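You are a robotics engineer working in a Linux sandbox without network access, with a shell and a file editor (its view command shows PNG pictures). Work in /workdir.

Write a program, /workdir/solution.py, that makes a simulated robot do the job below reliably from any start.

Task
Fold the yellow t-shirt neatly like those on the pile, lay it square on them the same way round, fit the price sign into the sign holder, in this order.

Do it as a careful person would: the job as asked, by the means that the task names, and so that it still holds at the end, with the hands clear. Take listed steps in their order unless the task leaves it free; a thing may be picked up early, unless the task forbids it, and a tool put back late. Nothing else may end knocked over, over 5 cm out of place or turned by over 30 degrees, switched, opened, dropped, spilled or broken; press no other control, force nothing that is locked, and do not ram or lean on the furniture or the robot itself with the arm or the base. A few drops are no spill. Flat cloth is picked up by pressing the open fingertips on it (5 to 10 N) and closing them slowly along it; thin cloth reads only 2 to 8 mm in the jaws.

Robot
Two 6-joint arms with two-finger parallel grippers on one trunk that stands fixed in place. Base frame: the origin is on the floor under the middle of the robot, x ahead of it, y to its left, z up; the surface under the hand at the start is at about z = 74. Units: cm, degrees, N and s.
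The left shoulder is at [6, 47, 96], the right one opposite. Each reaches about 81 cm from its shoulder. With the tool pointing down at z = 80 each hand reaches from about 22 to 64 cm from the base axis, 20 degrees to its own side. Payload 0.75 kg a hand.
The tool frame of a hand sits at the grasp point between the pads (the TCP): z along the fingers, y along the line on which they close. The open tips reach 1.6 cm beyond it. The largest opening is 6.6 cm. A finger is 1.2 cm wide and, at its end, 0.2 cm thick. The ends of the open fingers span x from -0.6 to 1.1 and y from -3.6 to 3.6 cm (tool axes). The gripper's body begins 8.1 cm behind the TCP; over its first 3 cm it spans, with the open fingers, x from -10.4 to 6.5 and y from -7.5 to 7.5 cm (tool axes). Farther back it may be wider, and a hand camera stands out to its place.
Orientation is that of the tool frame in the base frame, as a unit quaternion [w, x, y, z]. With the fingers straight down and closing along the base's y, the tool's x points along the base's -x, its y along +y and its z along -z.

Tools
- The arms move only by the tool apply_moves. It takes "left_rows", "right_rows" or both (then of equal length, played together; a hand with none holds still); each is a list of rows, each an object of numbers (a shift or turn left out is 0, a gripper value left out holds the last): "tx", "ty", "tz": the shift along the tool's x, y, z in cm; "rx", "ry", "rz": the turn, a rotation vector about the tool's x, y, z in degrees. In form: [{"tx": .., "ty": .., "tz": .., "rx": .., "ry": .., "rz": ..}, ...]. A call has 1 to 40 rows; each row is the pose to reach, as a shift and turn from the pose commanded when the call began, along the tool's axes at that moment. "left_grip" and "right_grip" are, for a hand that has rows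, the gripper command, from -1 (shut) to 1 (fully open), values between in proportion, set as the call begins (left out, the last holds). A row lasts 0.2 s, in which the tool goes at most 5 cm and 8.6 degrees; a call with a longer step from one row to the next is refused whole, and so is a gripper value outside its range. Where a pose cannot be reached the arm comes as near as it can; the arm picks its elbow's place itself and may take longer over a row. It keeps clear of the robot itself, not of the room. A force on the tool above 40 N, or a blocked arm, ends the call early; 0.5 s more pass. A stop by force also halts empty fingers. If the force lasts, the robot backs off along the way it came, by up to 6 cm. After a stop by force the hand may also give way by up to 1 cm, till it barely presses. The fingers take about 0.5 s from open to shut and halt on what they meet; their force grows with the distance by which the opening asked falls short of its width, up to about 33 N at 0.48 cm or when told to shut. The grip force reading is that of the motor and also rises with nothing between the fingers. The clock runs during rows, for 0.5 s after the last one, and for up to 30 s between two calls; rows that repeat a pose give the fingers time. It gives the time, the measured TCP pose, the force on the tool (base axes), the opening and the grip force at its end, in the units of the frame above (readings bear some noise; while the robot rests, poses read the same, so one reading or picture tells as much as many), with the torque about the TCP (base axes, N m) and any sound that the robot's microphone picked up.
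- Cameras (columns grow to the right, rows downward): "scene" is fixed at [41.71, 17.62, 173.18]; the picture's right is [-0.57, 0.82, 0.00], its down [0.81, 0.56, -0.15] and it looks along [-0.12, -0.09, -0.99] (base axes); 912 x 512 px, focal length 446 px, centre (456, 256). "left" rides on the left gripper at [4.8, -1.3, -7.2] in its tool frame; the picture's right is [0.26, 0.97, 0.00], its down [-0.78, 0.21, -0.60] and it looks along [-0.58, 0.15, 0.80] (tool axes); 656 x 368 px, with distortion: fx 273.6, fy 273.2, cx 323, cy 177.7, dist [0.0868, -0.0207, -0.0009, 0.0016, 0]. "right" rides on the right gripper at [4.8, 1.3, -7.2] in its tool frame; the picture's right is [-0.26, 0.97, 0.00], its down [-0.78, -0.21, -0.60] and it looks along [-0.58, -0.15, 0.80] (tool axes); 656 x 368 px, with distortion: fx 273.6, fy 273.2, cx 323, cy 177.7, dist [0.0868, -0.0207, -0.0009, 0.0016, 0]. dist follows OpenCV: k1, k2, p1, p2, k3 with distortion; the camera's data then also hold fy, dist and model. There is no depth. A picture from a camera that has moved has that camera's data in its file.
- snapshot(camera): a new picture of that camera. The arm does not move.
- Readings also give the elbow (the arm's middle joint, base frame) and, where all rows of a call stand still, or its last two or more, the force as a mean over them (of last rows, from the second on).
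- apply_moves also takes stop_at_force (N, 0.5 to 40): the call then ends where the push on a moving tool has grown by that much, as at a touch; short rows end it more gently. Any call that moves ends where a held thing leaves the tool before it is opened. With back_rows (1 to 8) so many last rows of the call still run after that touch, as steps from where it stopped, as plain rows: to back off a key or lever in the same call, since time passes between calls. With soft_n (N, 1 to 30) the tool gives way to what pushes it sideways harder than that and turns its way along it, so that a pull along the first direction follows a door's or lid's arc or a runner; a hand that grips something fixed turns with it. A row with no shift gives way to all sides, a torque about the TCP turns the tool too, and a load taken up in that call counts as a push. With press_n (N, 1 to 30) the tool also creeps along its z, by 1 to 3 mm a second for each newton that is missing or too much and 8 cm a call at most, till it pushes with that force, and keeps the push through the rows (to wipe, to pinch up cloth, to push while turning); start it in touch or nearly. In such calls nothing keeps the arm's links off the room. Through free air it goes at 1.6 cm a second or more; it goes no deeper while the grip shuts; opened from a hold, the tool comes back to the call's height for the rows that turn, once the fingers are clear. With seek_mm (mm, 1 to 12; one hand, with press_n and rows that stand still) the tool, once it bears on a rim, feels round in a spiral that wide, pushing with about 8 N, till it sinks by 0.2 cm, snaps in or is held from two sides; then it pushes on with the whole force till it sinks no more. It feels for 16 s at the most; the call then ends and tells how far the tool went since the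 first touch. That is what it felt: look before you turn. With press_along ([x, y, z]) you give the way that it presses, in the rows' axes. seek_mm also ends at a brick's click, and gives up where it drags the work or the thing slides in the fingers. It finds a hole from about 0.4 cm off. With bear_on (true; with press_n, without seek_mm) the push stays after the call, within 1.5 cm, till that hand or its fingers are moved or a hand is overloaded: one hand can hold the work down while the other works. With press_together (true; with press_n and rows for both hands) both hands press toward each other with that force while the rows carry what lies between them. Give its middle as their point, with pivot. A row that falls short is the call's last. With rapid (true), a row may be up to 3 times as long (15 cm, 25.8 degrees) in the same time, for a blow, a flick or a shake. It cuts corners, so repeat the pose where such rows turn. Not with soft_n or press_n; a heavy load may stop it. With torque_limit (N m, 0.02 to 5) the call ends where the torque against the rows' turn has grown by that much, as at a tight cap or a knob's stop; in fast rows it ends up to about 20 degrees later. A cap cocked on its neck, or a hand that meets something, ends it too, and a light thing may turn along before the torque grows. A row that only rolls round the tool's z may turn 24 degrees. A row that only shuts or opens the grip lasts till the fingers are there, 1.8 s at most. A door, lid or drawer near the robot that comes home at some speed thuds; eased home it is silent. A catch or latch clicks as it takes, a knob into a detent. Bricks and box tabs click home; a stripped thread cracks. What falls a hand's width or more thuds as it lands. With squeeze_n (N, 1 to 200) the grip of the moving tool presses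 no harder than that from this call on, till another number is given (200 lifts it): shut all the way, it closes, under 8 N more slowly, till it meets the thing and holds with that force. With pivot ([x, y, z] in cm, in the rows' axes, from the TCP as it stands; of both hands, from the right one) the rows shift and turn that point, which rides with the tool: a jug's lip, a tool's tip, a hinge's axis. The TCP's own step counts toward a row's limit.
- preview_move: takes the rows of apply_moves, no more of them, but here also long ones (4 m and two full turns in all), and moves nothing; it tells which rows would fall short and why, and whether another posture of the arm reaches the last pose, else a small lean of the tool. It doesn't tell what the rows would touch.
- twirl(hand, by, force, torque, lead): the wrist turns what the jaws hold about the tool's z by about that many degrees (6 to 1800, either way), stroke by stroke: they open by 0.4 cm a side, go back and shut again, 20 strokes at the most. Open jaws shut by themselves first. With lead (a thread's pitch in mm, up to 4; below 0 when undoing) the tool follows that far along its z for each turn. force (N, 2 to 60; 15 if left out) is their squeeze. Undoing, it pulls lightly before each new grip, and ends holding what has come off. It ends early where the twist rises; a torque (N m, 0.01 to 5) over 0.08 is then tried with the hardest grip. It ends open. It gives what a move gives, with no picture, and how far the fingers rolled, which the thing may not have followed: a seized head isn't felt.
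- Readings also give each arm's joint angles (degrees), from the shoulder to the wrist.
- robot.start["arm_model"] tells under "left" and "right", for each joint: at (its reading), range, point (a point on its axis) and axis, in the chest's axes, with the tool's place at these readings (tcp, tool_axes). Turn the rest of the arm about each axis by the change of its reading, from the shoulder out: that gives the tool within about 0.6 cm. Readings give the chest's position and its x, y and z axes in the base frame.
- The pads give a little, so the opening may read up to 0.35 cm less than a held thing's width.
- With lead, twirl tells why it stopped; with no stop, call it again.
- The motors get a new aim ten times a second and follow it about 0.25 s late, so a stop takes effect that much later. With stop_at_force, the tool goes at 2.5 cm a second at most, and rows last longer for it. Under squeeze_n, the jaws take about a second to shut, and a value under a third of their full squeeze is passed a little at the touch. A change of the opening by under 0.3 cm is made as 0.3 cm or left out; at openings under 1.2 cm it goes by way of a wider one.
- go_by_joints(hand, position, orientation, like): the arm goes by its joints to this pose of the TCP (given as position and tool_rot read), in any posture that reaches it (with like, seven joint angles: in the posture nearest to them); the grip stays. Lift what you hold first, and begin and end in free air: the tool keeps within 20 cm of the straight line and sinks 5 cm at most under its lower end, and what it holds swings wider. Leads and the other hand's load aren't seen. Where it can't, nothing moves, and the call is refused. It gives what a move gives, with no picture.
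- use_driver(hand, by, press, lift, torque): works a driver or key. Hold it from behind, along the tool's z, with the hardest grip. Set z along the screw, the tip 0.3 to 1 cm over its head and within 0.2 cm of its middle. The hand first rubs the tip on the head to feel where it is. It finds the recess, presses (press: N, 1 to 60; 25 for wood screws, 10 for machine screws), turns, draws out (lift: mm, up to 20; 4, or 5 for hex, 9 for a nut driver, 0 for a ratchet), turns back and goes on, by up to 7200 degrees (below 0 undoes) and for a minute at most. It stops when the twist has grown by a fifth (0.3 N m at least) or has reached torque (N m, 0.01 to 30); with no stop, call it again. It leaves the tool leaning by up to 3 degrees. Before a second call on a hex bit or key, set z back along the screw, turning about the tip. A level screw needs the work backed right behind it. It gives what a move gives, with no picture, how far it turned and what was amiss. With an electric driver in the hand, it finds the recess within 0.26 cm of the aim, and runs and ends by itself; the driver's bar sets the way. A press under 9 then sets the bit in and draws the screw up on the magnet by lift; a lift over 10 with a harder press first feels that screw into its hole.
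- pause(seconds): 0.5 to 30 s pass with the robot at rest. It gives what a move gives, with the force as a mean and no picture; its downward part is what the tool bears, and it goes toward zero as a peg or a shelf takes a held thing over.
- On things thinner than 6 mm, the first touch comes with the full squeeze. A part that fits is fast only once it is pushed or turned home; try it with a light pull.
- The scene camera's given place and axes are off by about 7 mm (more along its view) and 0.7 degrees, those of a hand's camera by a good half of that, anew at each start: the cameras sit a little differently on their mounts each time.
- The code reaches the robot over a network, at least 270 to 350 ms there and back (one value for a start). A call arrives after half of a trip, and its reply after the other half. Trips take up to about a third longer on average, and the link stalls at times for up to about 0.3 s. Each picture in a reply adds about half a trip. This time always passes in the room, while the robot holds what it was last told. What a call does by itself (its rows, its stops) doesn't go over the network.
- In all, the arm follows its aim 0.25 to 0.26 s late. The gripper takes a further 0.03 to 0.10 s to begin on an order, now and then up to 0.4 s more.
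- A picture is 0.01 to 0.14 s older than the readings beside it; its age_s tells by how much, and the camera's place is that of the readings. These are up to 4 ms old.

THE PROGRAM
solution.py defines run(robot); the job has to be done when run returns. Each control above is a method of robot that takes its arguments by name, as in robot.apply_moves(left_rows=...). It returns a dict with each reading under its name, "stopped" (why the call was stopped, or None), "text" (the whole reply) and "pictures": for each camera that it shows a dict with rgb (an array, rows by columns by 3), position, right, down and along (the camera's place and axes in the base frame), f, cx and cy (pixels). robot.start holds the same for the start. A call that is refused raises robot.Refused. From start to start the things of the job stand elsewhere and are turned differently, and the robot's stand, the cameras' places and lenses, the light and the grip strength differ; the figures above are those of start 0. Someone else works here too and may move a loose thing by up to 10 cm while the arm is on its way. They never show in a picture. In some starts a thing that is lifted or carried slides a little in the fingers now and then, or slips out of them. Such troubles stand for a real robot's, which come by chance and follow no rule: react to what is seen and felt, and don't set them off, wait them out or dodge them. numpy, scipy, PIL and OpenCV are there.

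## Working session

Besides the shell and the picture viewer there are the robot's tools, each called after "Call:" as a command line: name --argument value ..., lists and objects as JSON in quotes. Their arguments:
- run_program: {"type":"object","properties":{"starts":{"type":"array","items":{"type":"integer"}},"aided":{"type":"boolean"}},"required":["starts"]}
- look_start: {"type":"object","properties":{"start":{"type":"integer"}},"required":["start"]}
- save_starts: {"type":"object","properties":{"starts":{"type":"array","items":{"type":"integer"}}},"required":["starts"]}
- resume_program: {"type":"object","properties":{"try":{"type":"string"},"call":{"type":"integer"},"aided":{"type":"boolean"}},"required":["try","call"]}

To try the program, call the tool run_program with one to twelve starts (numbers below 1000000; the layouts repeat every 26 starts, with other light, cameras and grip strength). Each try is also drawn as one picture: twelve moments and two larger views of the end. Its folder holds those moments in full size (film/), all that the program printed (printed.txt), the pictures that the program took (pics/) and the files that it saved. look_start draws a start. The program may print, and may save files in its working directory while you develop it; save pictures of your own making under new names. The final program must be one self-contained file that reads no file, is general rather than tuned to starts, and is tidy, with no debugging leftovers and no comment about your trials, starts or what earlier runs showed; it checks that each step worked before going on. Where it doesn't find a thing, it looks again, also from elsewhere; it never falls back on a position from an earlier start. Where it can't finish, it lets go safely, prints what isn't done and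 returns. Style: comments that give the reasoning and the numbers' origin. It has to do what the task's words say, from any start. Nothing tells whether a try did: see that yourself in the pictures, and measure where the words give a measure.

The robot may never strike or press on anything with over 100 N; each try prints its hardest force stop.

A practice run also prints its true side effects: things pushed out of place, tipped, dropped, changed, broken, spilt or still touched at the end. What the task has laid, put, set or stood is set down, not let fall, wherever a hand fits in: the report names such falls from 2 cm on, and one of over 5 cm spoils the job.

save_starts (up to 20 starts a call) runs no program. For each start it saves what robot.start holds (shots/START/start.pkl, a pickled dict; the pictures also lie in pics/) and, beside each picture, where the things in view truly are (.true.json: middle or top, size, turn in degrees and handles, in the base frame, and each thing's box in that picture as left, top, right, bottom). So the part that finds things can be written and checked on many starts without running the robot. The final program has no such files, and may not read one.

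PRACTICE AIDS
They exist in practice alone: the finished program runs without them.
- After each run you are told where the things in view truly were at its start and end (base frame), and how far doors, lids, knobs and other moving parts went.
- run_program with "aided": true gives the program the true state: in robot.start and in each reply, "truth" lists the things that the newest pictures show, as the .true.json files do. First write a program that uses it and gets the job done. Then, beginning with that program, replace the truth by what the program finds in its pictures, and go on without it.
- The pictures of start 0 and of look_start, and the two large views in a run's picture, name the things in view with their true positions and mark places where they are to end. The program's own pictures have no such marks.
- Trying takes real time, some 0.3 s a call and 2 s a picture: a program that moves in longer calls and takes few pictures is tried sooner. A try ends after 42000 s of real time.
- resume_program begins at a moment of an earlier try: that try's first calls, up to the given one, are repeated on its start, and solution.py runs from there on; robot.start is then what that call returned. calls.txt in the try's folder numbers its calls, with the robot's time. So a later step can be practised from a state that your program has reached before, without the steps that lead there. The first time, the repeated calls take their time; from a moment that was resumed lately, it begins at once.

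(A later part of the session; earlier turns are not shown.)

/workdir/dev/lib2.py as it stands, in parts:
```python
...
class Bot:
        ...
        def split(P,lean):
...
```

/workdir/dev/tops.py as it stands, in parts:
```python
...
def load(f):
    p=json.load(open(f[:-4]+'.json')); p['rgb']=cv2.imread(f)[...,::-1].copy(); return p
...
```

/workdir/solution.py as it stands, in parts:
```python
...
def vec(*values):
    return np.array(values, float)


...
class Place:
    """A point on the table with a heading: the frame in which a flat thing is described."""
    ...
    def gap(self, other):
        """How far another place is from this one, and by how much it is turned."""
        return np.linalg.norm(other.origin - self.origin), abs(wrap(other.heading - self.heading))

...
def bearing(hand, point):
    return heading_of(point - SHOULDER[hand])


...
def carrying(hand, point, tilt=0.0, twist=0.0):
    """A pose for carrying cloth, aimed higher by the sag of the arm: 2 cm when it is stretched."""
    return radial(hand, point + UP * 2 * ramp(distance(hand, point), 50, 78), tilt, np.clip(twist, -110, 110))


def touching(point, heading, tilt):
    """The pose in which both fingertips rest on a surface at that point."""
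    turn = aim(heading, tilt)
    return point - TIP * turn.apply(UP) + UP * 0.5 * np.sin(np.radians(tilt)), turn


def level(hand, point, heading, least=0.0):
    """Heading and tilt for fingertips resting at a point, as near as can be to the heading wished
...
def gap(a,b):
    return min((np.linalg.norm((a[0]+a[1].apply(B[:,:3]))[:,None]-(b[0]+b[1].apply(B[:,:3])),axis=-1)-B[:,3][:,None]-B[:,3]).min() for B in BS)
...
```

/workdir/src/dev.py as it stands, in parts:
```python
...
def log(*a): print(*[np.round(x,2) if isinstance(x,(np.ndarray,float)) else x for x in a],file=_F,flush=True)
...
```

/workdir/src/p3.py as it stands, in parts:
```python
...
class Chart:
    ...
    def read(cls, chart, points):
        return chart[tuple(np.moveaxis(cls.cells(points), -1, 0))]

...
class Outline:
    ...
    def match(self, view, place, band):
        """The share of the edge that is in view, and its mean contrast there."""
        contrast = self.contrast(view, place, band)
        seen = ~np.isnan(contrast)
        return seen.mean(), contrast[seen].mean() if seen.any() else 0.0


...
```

View /workdir/view/a.jpg

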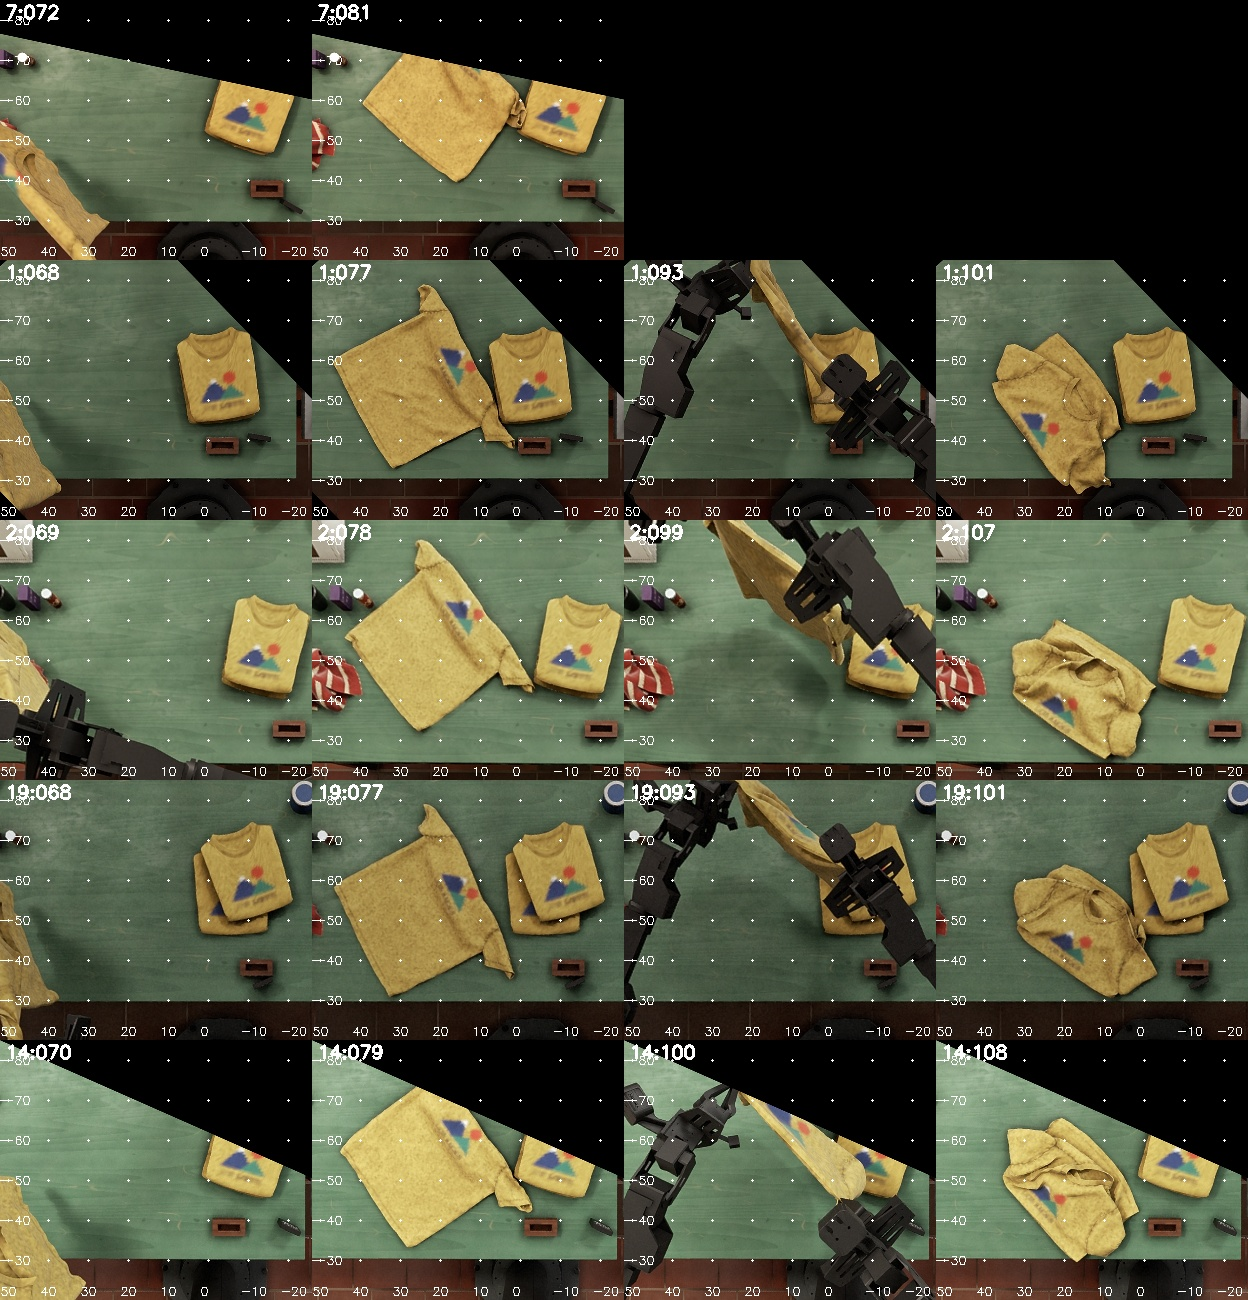

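```bash
cd /workdir && cat > dev/dh.py <<'E'
"""doubling hang and result in the fold's frame"""
import sys,re,glob,pickle,numpy as np
run=sys.argv[1]
def way(h): return np.array([np.cos(np.radians(h)),np.sin(np.radians(h))])
for d in sorted(glob.glob(f'/workdir/runs/{run}_start*'),key=lambda s:int(s.split('start')[-1])):
    L=open(d+'/log.txt').read().split('\n'); S={s['n']:s for s in pickle.load(open(d+'/snaps.pkl','rb'))}
    for i,l in enumerate(L):
        m=re.match(r'DOUBLED PLAN \((\S+) (\S+) h(\S+)\)',l)
        if not m: continue
        o=np.array([float(m[1]),float(m[2])]); h=float(m[3]); out=[]
        ns=[int(x.split()[1]) for x in L[i:] if re.match(r'  snap \d+ scene',x)][:2]
        for k,n in enumerate(ns):
            s=S[n]; t=s['truth'].get('yellow t-shirt')
            if not t: continue
            P=np.array(t[0]['own_corners']+[t[0]['neck']]); c=np.array([*o,74.])
            if k==0: c=(np.array(s['left_position'])+s['right_position'])/2
            Q=np.c_[(P[:,:2]-c[:2])@way(h),(P[:,:2]-c[:2])@way(h+90),P[:,2]-c[2]]
            out.append(' '.join('%d,%d,%d'%tuple(np.round(q)) for q in Q) if k==0 else ' '.join('%.1f,%.1f'%tuple(q[:2]) for q in Q))
        print(d.split('start')[-1],' || '.join(out))
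E
python3 dev/dh.py 030; echo; python3 dev/dh.py 029; grep -E "drag|^PLAN|^PILE" -A0 runs/030_start19/log.txt | cut -c1-260; for s in 1 2 3 4 9 12 14 15 16 19 24; do grep -A0 -B1 "^PILE want" runs/030_start$s/log.txt | head -2 | sed -E 's/.*\], [0-9.]+\) \(\[/([/' | tr '\n' ' ' | cut -c1-200; echo; done
```

```text
1 0,16,-22 -5,-11,-24 3,-21,-12 6,18,-9 2,-1,-19 || 22.7,13.7 19.4,-15.0 8.4,-24.1 11.7,18.0 18.0,-3.7
2 -1,14,-25 -4,-13,-24 -2,-15,-14 4,18,-14 2,-1,-22 || 22.5,15.3 23.0,-13.1 9.2,-14.7 12.3,18.3 20.9,-1.4
3 2,16,-22 -5,-12,-22 -5,-15,-13 9,17,-11 1,1,-21 || 21.3,16.2 20.4,-15.3 8.5,-15.7 13.1,18.6 20.0,-0.9
4 1,18,-22 -2,-12,-24 5,-17,-14 0,18,-12 3,3,-21 || 22.5,15.6 21.4,-13.0 11.3,-22.0 8.8,21.1 20.9,1.5
7 
9 0,18,-21 0,-12,-24 -4,-15,-15 3,22,-6 3,4,-21 || 21.4,15.9 21.2,-15.4 8.9,-14.7 8.0,21.3 20.6,0.5
12 -1,16,-22 -1,-13,-24 -4,-15,-14 2,21,-10 3,1,-21 || 21.4,16.1 20.7,-15.2 8.5,-14.4 10.3,20.5 20.5,-0.3
14 -4,15,-22 -3,-13,-22 -2,-14,-15 5,20,-12 2,-1,-22 || 21.5,13.9 19.2,-15.2 10.5,-15.9 11.4,18.5 20.4,-2.8
15 1,17,-22 -2,-11,-24 -3,-19,-14 2,20,-8 2,4,-19 || 22.6,14.3 19.2,-16.4 5.1,-14.5 9.1,20.0 18.6,-0.8
16 -1,18,-21 -2,-11,-24 -3,-17,-16 2,21,-9 2,3,-21 || 22.1,15.5 20.4,-15.4 9.7,-14.5 10.1,20.5 20.8,-0.3
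19 0,16,-23 -2,-13,-24 -3,-15,-15 4,19,-9 4,0,-22 || 19.9,12.4 18.0,-11.7 13.7,-17.4 9.7,19.5 21.5,-1.1
24 0,18,-21 0,-12,-24 -3,-16,-14 0,19,-13 1,2,-21 || 21.9,15.3 21.1,-16.4 9.6,-14.3 12.9,18.3 20.4,-1.3

4 19,41,-35 16,19,-30 12,12,-33 11,42,-35 19,27,-34 || 19.6,14.8 16.8,-8.0 12.3,-14.5 11.9,15.8 19.1,0.1
5 18,40,-35 18,11,-30 10,9,-31 8,46,-34 19,25,-33 || 19.7,16.0 19.9,-13.8 12.2,-15.0 9.8,21.9 20.7,0.3
12 17,36,-35 12,8,-35 10,7,-33 11,40,-35 19,19,-35 || 20.2,15.7 14.7,-12.0 12.9,-13.0 14.1,20.0 21.4,-0.9
14 1,41,-35 -1,9,-34 -7,8,-35 -6,46,-34 4,26,-35 || 19.3,15.2 16.8,-16.5 10.7,-17.4 12.2,20.7 21.7,-0.0
15 25,38,-35 24,12,-31 15,4,-34 15,44,-34 23,24,-31
16 -2,40,-35 -3,8,-35 -11,1,-34 -10,44,-34 1,22,-35 || 19.3,16.6 18.8,-15.0 10.3,-22.2 11.9,20.7 22.3,-0.8
23 25,27,-35 24,-2,-30 20,-5,-30 18,33,-34 27,11,-33 || 18.6,14.6 17.9,-13.9 13.6,-16.8 12.2,21.2 21.1,-1.3
24 13,40,-34 18,13,-30 12,4,-31 9,43,-35 20,26,-34 || 14.9,15.4 19.8,-10.8 13.7,-19.8 10.1,19.0 21.1,1.3
PLAN -1.16 Stroke(hand='right', start=array([ 54.02453364, -16.06555088,   0.        ]), shift=array([ 0. , 10.5,  0. ]), heading=np.float64(32.7871423984734), pile=(57.0 -5.8 h-4.2))
--
[31 drag t=62.0 w=251] r [ 53.8 -16.3  82. ] e[-0.3 -0.1 -0.4] F[2 1 1] o6.58 g0.1 q[ 70   6  54 -13] 
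[32 drag t=63.5 w=253] r [ 53.9 -16.4  79.8] e[-0.4 -0.3 -0.4] F[-6 -4  2] o6.55 g0.1 q[ 69   6  53 -13] 
[33 drag t=65.5 w=256] r [ 54.1 -16.3  79.6] e[-0.2 -0.2 -0.6] F[-7 -5  7] o6.58 g0.0 q[ 69   6  52 -12] 
[34 drag t=69.0 w=262] r [54.8 -6.2 79.6] e[ 0.7 -0.5  0.1] F[-5 -9  8] o6.5 g0.0 q[38  0 66 10] 
[35 drag t=70.4 w=265] r [53.7 -6.2 83.4] e[-1.   0.  -4.2] F[ 0  0 -2] o6.58 g0.0 q[34  0 74 10] 
--
PILE want (57.0 -5.8 h-4.2) got (57.3 -6.4 h-3.8) 0.26
--
PILE MOVED (57.3 -6.4 h-3.8) (61.7 -11.5 h17.9)
  snap 38 scene ('own', [[37.5, 27.2, 74.2], [42.5, 23.2, 74.1], [42.2, 10.4, 74.1], [45.8, 32.4, 74.1]], [50.5, 15.8, 74.3], 81.2) PILE want (57.0 -2.9 h11.1) got (57.1 -2.9 h9.5) 2.49 

  snap 38 scene ('own', [[30.1, 27.8, 74.3], [36.6, 23.8, 74.1], [37.6, 11.6, 74.1], [37.2, 33.0, 74.1]], [43.4, 16.9, 74.4], 80.4) PILE want (53.0 -11.5 h-15.0) got (53.2 -12.7 h-15.3) 1.01 

  snap 42 scene ('own', [[38.1, 28.2, 74.2], [43.7, 24.1, 74.1], [43.9, 11.7, 74.1], [46.5, 33.3, 74.1]], [52.2, 17.0, 74.4], 80.6) PILE want (56.8 -6.9 h-7.2) got (56.8 -7.3 h-6.4) 0.18 

  snap 38 scene ('own', [[35.1, 31.9, 74.2], [40.4, 27.3, 74.1], [40.7, 15.2, 74.1], [45.9, 41.7, 74.1]], [49.7, 20.6, 74.4], 80.6) PILE want (56.7 -4.4 h3.4) got (57.1 -3.0 h4.4) 1.15 

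  snap 43 scene ('own', [[37.4, 29.2, 74.2], [41.9, 24.2, 74.1], [41.1, 11.7, 74.1], [46.8, 35.4, 74.1]], [49.6, 16.3, 74.4], 80.7) PILE want (57.6 -5.9 h-1.9) got (57.7 -6.3 h0.2) 1.36 

  snap 42 scene ('own', [[34.2, 30.1, 74.2], [39.3, 25.7, 74.1], [37.6, 13.4, 74.1], [42.5, 34.7, 74.1]], [46.6, 17.3, 74.4], 81.2) PILE want (53.5 -1.7 h5.8) got (53.8 -1.9 h5.0) 0.0 

  snap 41 scene ('own', [[37.3, 29.4, 74.2], [43.5, 25.2, 74.1], [43.8, 12.5, 74.1], [46.2, 38.1, 74.1]], [55.9, 18.8, 74.5], 80.9) PILE want (59.3 -9.5 h-18.6) got (58.8 -8.7 h-18.6) 0.0 

  snap 60 scene ('own', [[36.0, 30.9, 74.2], [41.6, 25.9, 74.1], [40.8, 13.7, 74.1], [44.8, 36.5, 74.1]], [51.9, 18.7, 74.7], 80.4) PILE want (56.6 -6.5 h-4.7) got (57.5 -6.0 h-3.9) 0.07 

  snap 38 scene ('own', [[32.2, 29.4, 74.2], [39.2, 25.3, 74.1], [38.6, 12.9, 74.1], [39.9, 35.0, 74.1]], [46.4, 18.1, 74.3], 80.8) PILE want (55.6 -5.4 h-0.1) got (55.2 -4.9 h-1.6) 0.0 

  snap 38 scene ('own', [[35.9, 27.4, 74.2], [42.9, 24.1, 74.1], [44.4, 11.0, 74.1], [43.8, 32.8, 74.1]], [51.4, 17.2, 74.5], 80.7) PILE want (57.0 -5.8 h-4.2) got (57.3 -6.4 h-3.8) 0.26 

  snap 59 scene ('own', [[32.6, 30.3, 74.2], [38.1, 25.5, 74.1], [37.6, 13.3, 74.1], [43.8, 40.5, 74.1]], [47.1, 19.0, 74.5], 80.6) PILE want (56.5 -3.9 h2.3) got (56.4 -2.8 h-0.5) 1.02 
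```

```bash
cd /workdir && sed -n '/^PILE want/,/^PILE MOVED/p' runs/030_start19/log.txt | cut -c1-280; for s in 16 19; do echo == $s; grep -E "^  snap|^PILE" runs/030_start$s/log.txt | sed -E "s/\('own.*\], [0-9.]+\)//" | awk '{k=$0; sub(/^  snap [0-9]+ [a-z]+/,"",k); if(k!=p) print; p=k}' | cut -c1-150 | head -20; done
```

```text
PILE want (57.0 -5.8 h-4.2) got (57.3 -6.4 h-3.8) 0.26
  snap 39 scene ('own', [[35.9, 27.4, 74.2], [42.9, 24.1, 74.1], [44.4, 11.0, 74.1], [43.8, 32.8, 74.1]], [51.4, 17.2, 74.5], 80.7)
HEAP 325.44 [44.02 23.54  0.  ] [44.87 11.99  0.  ] [42.94 33.81  0.  ] 1.77 6.5 [41. 13.  0.]
TIPS 1.1 1.3
[40 hover t=82.0 w=276] r [45.1 11.6 91.6] e[-0.3 -0.4 -1.4] F[-5 -7 -1] o6.58 g0.1 q[38  3 48  0] | l [42.3 33.6 92.5] e[-0.5  0.2 -0.5] F[-4  3  0] o4.29 g0.1 q[102   1  68   1] 
  snap 41 scene ('own', [[35.9, 27.4, 74.2], [42.9, 24.1, 74.1], [44.4, 11.0, 74.1], [43.8, 32.8, 74.1]], [51.4, 17.2, 74.5], 80.7) ([57.7, -6.7], -4.0) ([57.5, -6.8], -7.0)
DISTURBED 0.0
[42 pinch t=85.7 w=281] l [42.9 33.4 78.2] e[ 0.1  0.  -0.1] F[0 0 1] o4.0 g0.0 q[110   0  43 -64] | r [45.  10.5 77.4] e[-0.6 -0.3 -1.2] F[-4 -5  3] o3.97 g0.1 q[ 49  43  34 -58] 
[43 pinch t=87.1 w=304] l [42.8 33.5 76.1] e[ 0.1  0.1 -0.1] F[1 0 3] o4.0 g0.0 q[110   0  40 -64] | r [45.8 11.3 76.7] e[-0.3  0.2  0.3] F[-5 -5  8] o3.94 g0.0 q[ 44  43  34 -58] 
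[44 pinch t=89.0 w=330] l [43.  33.4 75.8] e[ 0.3  0.  -0.4] F[-2  2 12] o3.94 g0.1 q[110   0  39 -64] 
[45 pinch t=90.7 w=360] l [43.  33.4 75.8] e[-0.  0. -0.] F[1 1 7] o1.25 g0.4 q[110   0  39 -65] 
[46 pinch t=92.3 w=392] l [43.  33.4 75.7] e[-0.  -0.   0.3] F[ 0  0 11] o0.38 g5.4 q[110   1  39 -65] 
[47 pinch t=94.1 w=426] r [45.9 11.3 76.7] e[-0.3  0.2  0.3] F[-4 -4  7] o3.94 g0.1 q[ 44  43  34 -58] 
[48 pinch t=95.7 w=455] r [46.3 11.1 76.7] e[ 0.4 -0.2 -0. ] F[-4 -5  9] o1.16 g0.2 q[ 43  42  34 -57] 
[49 pinch t=96.8 w=471] r [46.4 11.2 76.7] e[0.1 0.1 0.3] F[ 1 -1  8] o0.35 g5.3 q[ 43  43  33 -58] 
[50 carry t=102.1 w=556] l [60.2 29.6 93.5] e[-0.3 -0.1 -3. ] F[-2  0 -3] o0.35 g4.7 q[58  1 72  0] | r [ 51.3 -11.6  92.7] e[-0.5  0.2 -3.9] F[ 0  0 -3] o0.35 g5.6 q[56  3 73  0] 
  snap 51 scene ('own', [[41.6, 24.0, 74.2], [51.5, 14.7, 74.1], [50.9, -12.1, 91.3], [61.5, 29.3, 91.8]], [59.0, 9.0, 78.8], 93.1) ([62.1, -11.7], 18.0) ([58.7, -7.9], 2.0)
FLAT PLAN (41.3 36.1 h-60.0)
[52 carry t=105.6 w=600] l [ 66.8  36.1 115.8] e[ 0.3 -0.3 -2. ] F[-5  1 -5] o0.35 g4.7 q[40  0 67  0] | r [ 28.7  14.6 116.4] e[ 0.3 -0.1 -1.7] F[-2 -8 -5] o0.35 g5.1 q[37  3 56  0] 
[53 spread t=109.3 w=648] l [ 62.7  43.9 115.1] e[ 0.7 -0.3 -2.4] F[-3  0 -3] o0.35 g5.0 q[36  1 85  0] | r [ 24.7  22.4 117.5] e[ 0.4  0.  -1. ] F[1 0 2] o0.35 g5.5 q[35  4 32 -1] 
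[54 carry t=111.6 w=673] l [ 61.   46.6 114.3] e[ 0.5 -0.2 -1.1] F[1 0 1] o0.35 g5.0 q[36  1 91  0] | r [ 23.1  25.2 115. ] e[ 0.2  0.2 -1.7] F[ 0 -1  0] o0.35 g5.2 q[34  3 24  0] 
  snap 55 scene ('own', [[57.1, 44.1, 83.4], [30.1, 32.4, 83.2], [22.8, 26.3, 113.2], [62.6, 46.5, 112.7]], [43.9, 33.8, 102.9], 114.3)
[56 carry t=117.3 w=732] l [74.7 22.1 80.7] e[-0.4  0.2 -1. ] F[1 0 1] o0.35 g4.6 q[43  0 24  1] | r [36.5 -0.1 79.9] e[-0.3  0.  -0.5] F[1 0 1] o0.35 g5.6 q[76  3 47  0] 
[57 release t=118.5 w=743] l [74.6 22.  80.5] e[-0.4  0.2 -1.2] F[ 2 -1  1] o3.97 g0.0 q[44  0 23  1] | r [36.5 -0.2 79.6] e[-0.4 -0.2 -0.9] F[1 0 1] o3.97 g0.0 q[76  3 46  0] 
[58 release t=120.1 w=749] l [74.2 22.2 85.5] e[-0.8  0.3 -5.1] F[ 0  1 -2] o3.97 g0.1 q[41  0 33  1] | r [36.2 -0.7 85.8] e[-0.5 -0.7 -3.6] F[ 0 -1 -2] o3.97 g0.0 q[72  3 58  0] 
[59 park t=121.6 w=749] l [74.7 22.  91.3] e[-0.3  0.2 -4.7] F[ 3 -1 -2] o3.97 g0.1 q[35  0 40  0] | r [36.5 -0.2 92.4] e[-0.2 -0.3 -3.6] F[ 0 -1 -2] o3.97 g0.1 q[64  3 69  0] 
[60 park t=124.0 w=751] l [ 32.5  61.8 109.2] e[ 0.6  0.3 -0.8] F[4 2 2] o3.97 g0.1 q[95  1 96  0] 
[61 park t=126.8 w=752] r [ 33.  -61.6 109.2] e[ 0.5 -0.2 -0.9] F[ 4 -1  2] o3.97 g0.1 q[94  3 96  0] 
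  snap 62 scene ('own', [[58.5, 43.5, 74.2], [31.2, 30.2, 75.1], [36.6, 0.2, 74.3], [77.2, 19.2, 75.9]], [55.1, 13.3, 74.2], 76.8)
FLAT (53.0 15.9 h-60.0) (44.4 38.0 h-64.0) 1.0 0.7185367 1.0 [26.04  1.38 27.29  3.13]
PILE MOVED (57.3 -6.4 h-3.8) (61.7 -11.5 h17.9)
== 16
  snap 3 scene 
  snap 5 scene  ([56.0, -2.8], -1.0) ([55.9, -2.7], -4.0)
  snap 15 scene 
  snap 20 scene  ([56.0, -2.8], -1.0) ([55.9, -2.7], -4.0)
  snap 28 scene 
  snap 30 scene  ([56.0, -2.8], -1.0) ([55.9, -2.7], -4.0)
  snap 38 scene 
PILE want (55.6 -5.4 h-0.1) got (55.2 -4.9 h-1.6) 0.0
  snap 39 scene 
  snap 41 scene  ([55.5, -5.3], -3.0) ([55.3, -5.3], -5.0)
  snap 51 scene 
PILE MOVED (55.2 -4.9 h-1.6) (57.7 -7.1 h3.5)
  snap 64 scene 
  snap 99 right ([32.4, -7.5, 76.5], -120.0, 0) ([56.1, -6.1], 1.0) ([57.9, -7.4], 3.0)
  snap 101 scene 
  snap 105 left ([57.9, -7.4], 3.0) ([56.1, -6.1], 1.0)
  snap 108 scene 
== 19
  snap 3 scene 
PILE want (57.0 -5.8 h-4.2) got (57.3 -6.4 h-3.8) 0.26
  snap 39 scene 
  snap 41 scene  ([57.7, -6.7], -4.0) ([57.5, -6.8], -7.0)
  snap 51 scene 
PILE MOVED (57.3 -6.4 h-3.8) (61.7 -11.5 h17.9)
  snap 64 scene 
  snap 94 right ([57.9, -7.1], 3.0) ([61.5, -11.2], 18.0)
  snap 95 left ([34.6, -15.6, 76.5], -66.0, 0) ([57.9, -7.1], 3.0) ([61.5, -11.2], 18.0)
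  snap 96 scene 
  snap 101 left ([34.6, -15.6, 76.5], -66.0, 0) ([61.5, -11.2], 18.0) ([57.9, -7.1], 3.0)
```

```bash
cd /workdir && cat > dev/clr6.py <<'E'
import os; os.makedirs('/tmp/mock',exist_ok=True); os.chdir('/tmp/mock')
exec(open('/workdir/solution.py').read())
piles=[Place(vec(*p[:2],0),p[2]) for p in [(57,-3,10),(53,-12,-15),(57,-7,-6),(57,-3,4),(54,-2,5),(59,-9,-18),(55,-5,-2),(59,-6,0),(52,-3,20)]]
for rr,tr,rl,tl in [(35,0,-20,0),(35,0,-20,45),(35,40,-20,45),(25,40,-20,45),(15,40,-20,45),(35,40,-35,45),(25,40,-35,45),(35,40,0,45),(35,20,0,45),(45,40,-10,45),(35,40,-20,30)]:
    out=[]
    for P in piles:
        s={'right':P(7.9,-4,78.8),'left':P(-9.7,-4,78.8)}
        a=level('right',s['right'],P.heading+rr,tr); b=level('left',s['left'],P.heading+rl,tl)
        A,B=touching(s['right'],*a),touching(s['left'],*b); g=gap(A,B)
        G=[]
        for left,z in((-4,90),(-5,116),(10.8,96),(-7.7,82)):
            p=P(7.9,left,z);q=P(-9.7,left,z)
            G.append(gap(carrying('right',p,a[1],a[0]-bearing('right',p)),carrying('left',q,max(b[1],60),b[0]-bearing('left',q))))
        out.append('%d/%d %d/%d %.1f %.1f'%(a[0]-P.heading,a[1],b[0]-P.heading,b[1],g,min(G)))
    print((rr,tr,rl,tl),' | '.join(out))
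E
python3 dev/clr6.py
```

```text
(35, 0, -20, 0) 35/42 -25/45 5.7 2.2 | 35/5 -20/37 9.0 7.0 | 35/25 -20/40 6.4 5.5 | 35/37 -20/37 4.6 3.3 | 35/32 -20/27 3.0 2.8 | 35/22 -20/37 6.3 7.0 | 35/25 -20/32 4.9 4.4 | 35/35 -24/47 6.8 4.0 | 35/32 -34/45 6.3 0.9
(35, 0, -20, 45) 35/42 -25/45 5.7 2.2 | 35/5 -20/45 10.5 7.0 | 35/25 -20/45 7.4 5.5 | 35/37 -20/45 6.2 3.3 | 35/32 -20/45 6.6 2.8 | 35/22 -20/45 7.7 7.0 | 35/25 -20/45 7.4 4.4 | 35/35 -24/47 6.8 4.0 | 35/32 -34/45 6.3 0.9
(35, 40, -20, 45) 35/42 -25/45 5.7 2.2 | 35/40 -20/45 5.8 6.0 | 35/40 -20/45 5.8 4.9 | 35/40 -20/45 5.8 3.3 | 35/40 -20/45 5.8 2.7 | 35/40 -20/45 5.8 6.8 | 35/40 -20/45 5.8 3.9 | 35/40 -24/47 6.4 4.0 | 35/40 -34/45 5.8 0.9
(25, 40, -20, 45) 25/40 -25/45 3.9 2.2 | 25/40 -20/45 3.8 6.3 | 25/40 -20/45 3.8 5.1 | 25/40 -20/45 3.8 3.4 | 25/40 -20/45 3.8 2.7 | 25/40 -20/45 3.8 7.0 | 25/40 -20/45 3.8 4.0 | 25/40 -24/47 4.4 4.0 | 25/40 -34/45 4.1 0.9
(15, 40, -20, 45) 15/42 -25/45 1.3 2.2 | 15/40 -20/45 1.9 6.7 | 15/40 -20/45 1.9 5.4 | 15/40 -20/45 1.9 3.7 | 15/40 -20/45 1.9 3.0 | 15/40 -20/45 1.9 7.2 | 15/40 -20/45 1.9 4.3 | 15/40 -24/47 2.6 4.0 | 15/40 -34/45 2.2 0.9
(35, 40, -35, 45) 35/42 -35/45 5.6 2.2 | 35/40 -35/45 5.7 6.6 | 35/40 -35/45 5.7 5.5 | 35/40 -35/45 5.7 3.9 | 35/40 -35/45 5.7 3.3 | 35/40 -35/45 5.7 7.0 | 35/40 -35/45 5.7 4.5 | 35/40 -35/45 5.7 4.0 | 35/40 -35/45 5.7 1.0
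(25, 40, -35, 45) 25/40 -35/45 4.1 2.2 | 25/40 -35/45 4.1 6.9 | 25/40 -35/45 4.1 5.7 | 25/40 -35/45 4.1 3.9 | 25/40 -35/45 4.1 3.4 | 25/40 -35/45 4.1 7.6 | 25/40 -35/45 4.1 4.7 | 25/40 -35/45 4.1 4.0 | 25/40 -35/45 4.1 1.0
(35, 40, 0, 45) 35/42 -23/47 6.2 2.2 | 35/40 -10/45 5.6 6.0 | 35/40 -12/45 5.6 4.9 | 35/40 -14/45 5.7 3.2 | 35/40 -7/45 5.5 2.7 | 35/40 -4/45 5.4 6.7 | 35/40 -6/45 5.5 3.9 | 35/40 -26/45 5.9 4.0 | 35/40 -38/45 5.7 1.2
(35, 20, 0, 45) 35/42 -23/47 6.2 2.2 | 35/20 -10/45 8.3 6.6 | 35/25 -12/45 7.6 5.4 | 35/37 -14/45 6.0 3.3 | 35/32 -7/45 6.7 2.8 | 35/22 -4/45 8.1 7.0 | 35/25 -6/45 7.7 4.4 | 35/35 -26/45 6.2 4.0 | 35/32 -38/45 6.2 1.2
(45, 40, -10, 45) 45/45 -29/45 6.2 2.2 | 43/47 -10/45 6.4 6.0 | 45/40 -14/45 6.5 5.0 | 45/40 -15/45 6.5 3.4 | 45/40 -10/45 6.5 2.9 | 45/40 -10/45 6.5 6.3 | 45/40 -10/45 6.5 4.1 | 45/40 -26/45 6.3 3.8 | 45/40 -34/45 6.1 1.3
(35, 40, -20, 30) 35/42 -25/45 5.7 2.2 | 35/40 -20/37 4.3 6.0 | 35/40 -20/40 4.8 4.9 | 35/40 -20/37 4.3 3.3 | 35/40 -20/30 2.8 2.7 | 35/40 -20/37 4.3 6.8 | 35/40 -20/32 3.4 3.9 | 35/40 -24/47 6.4 4.0 | 35/40 -34/45 5.8 0.9
```

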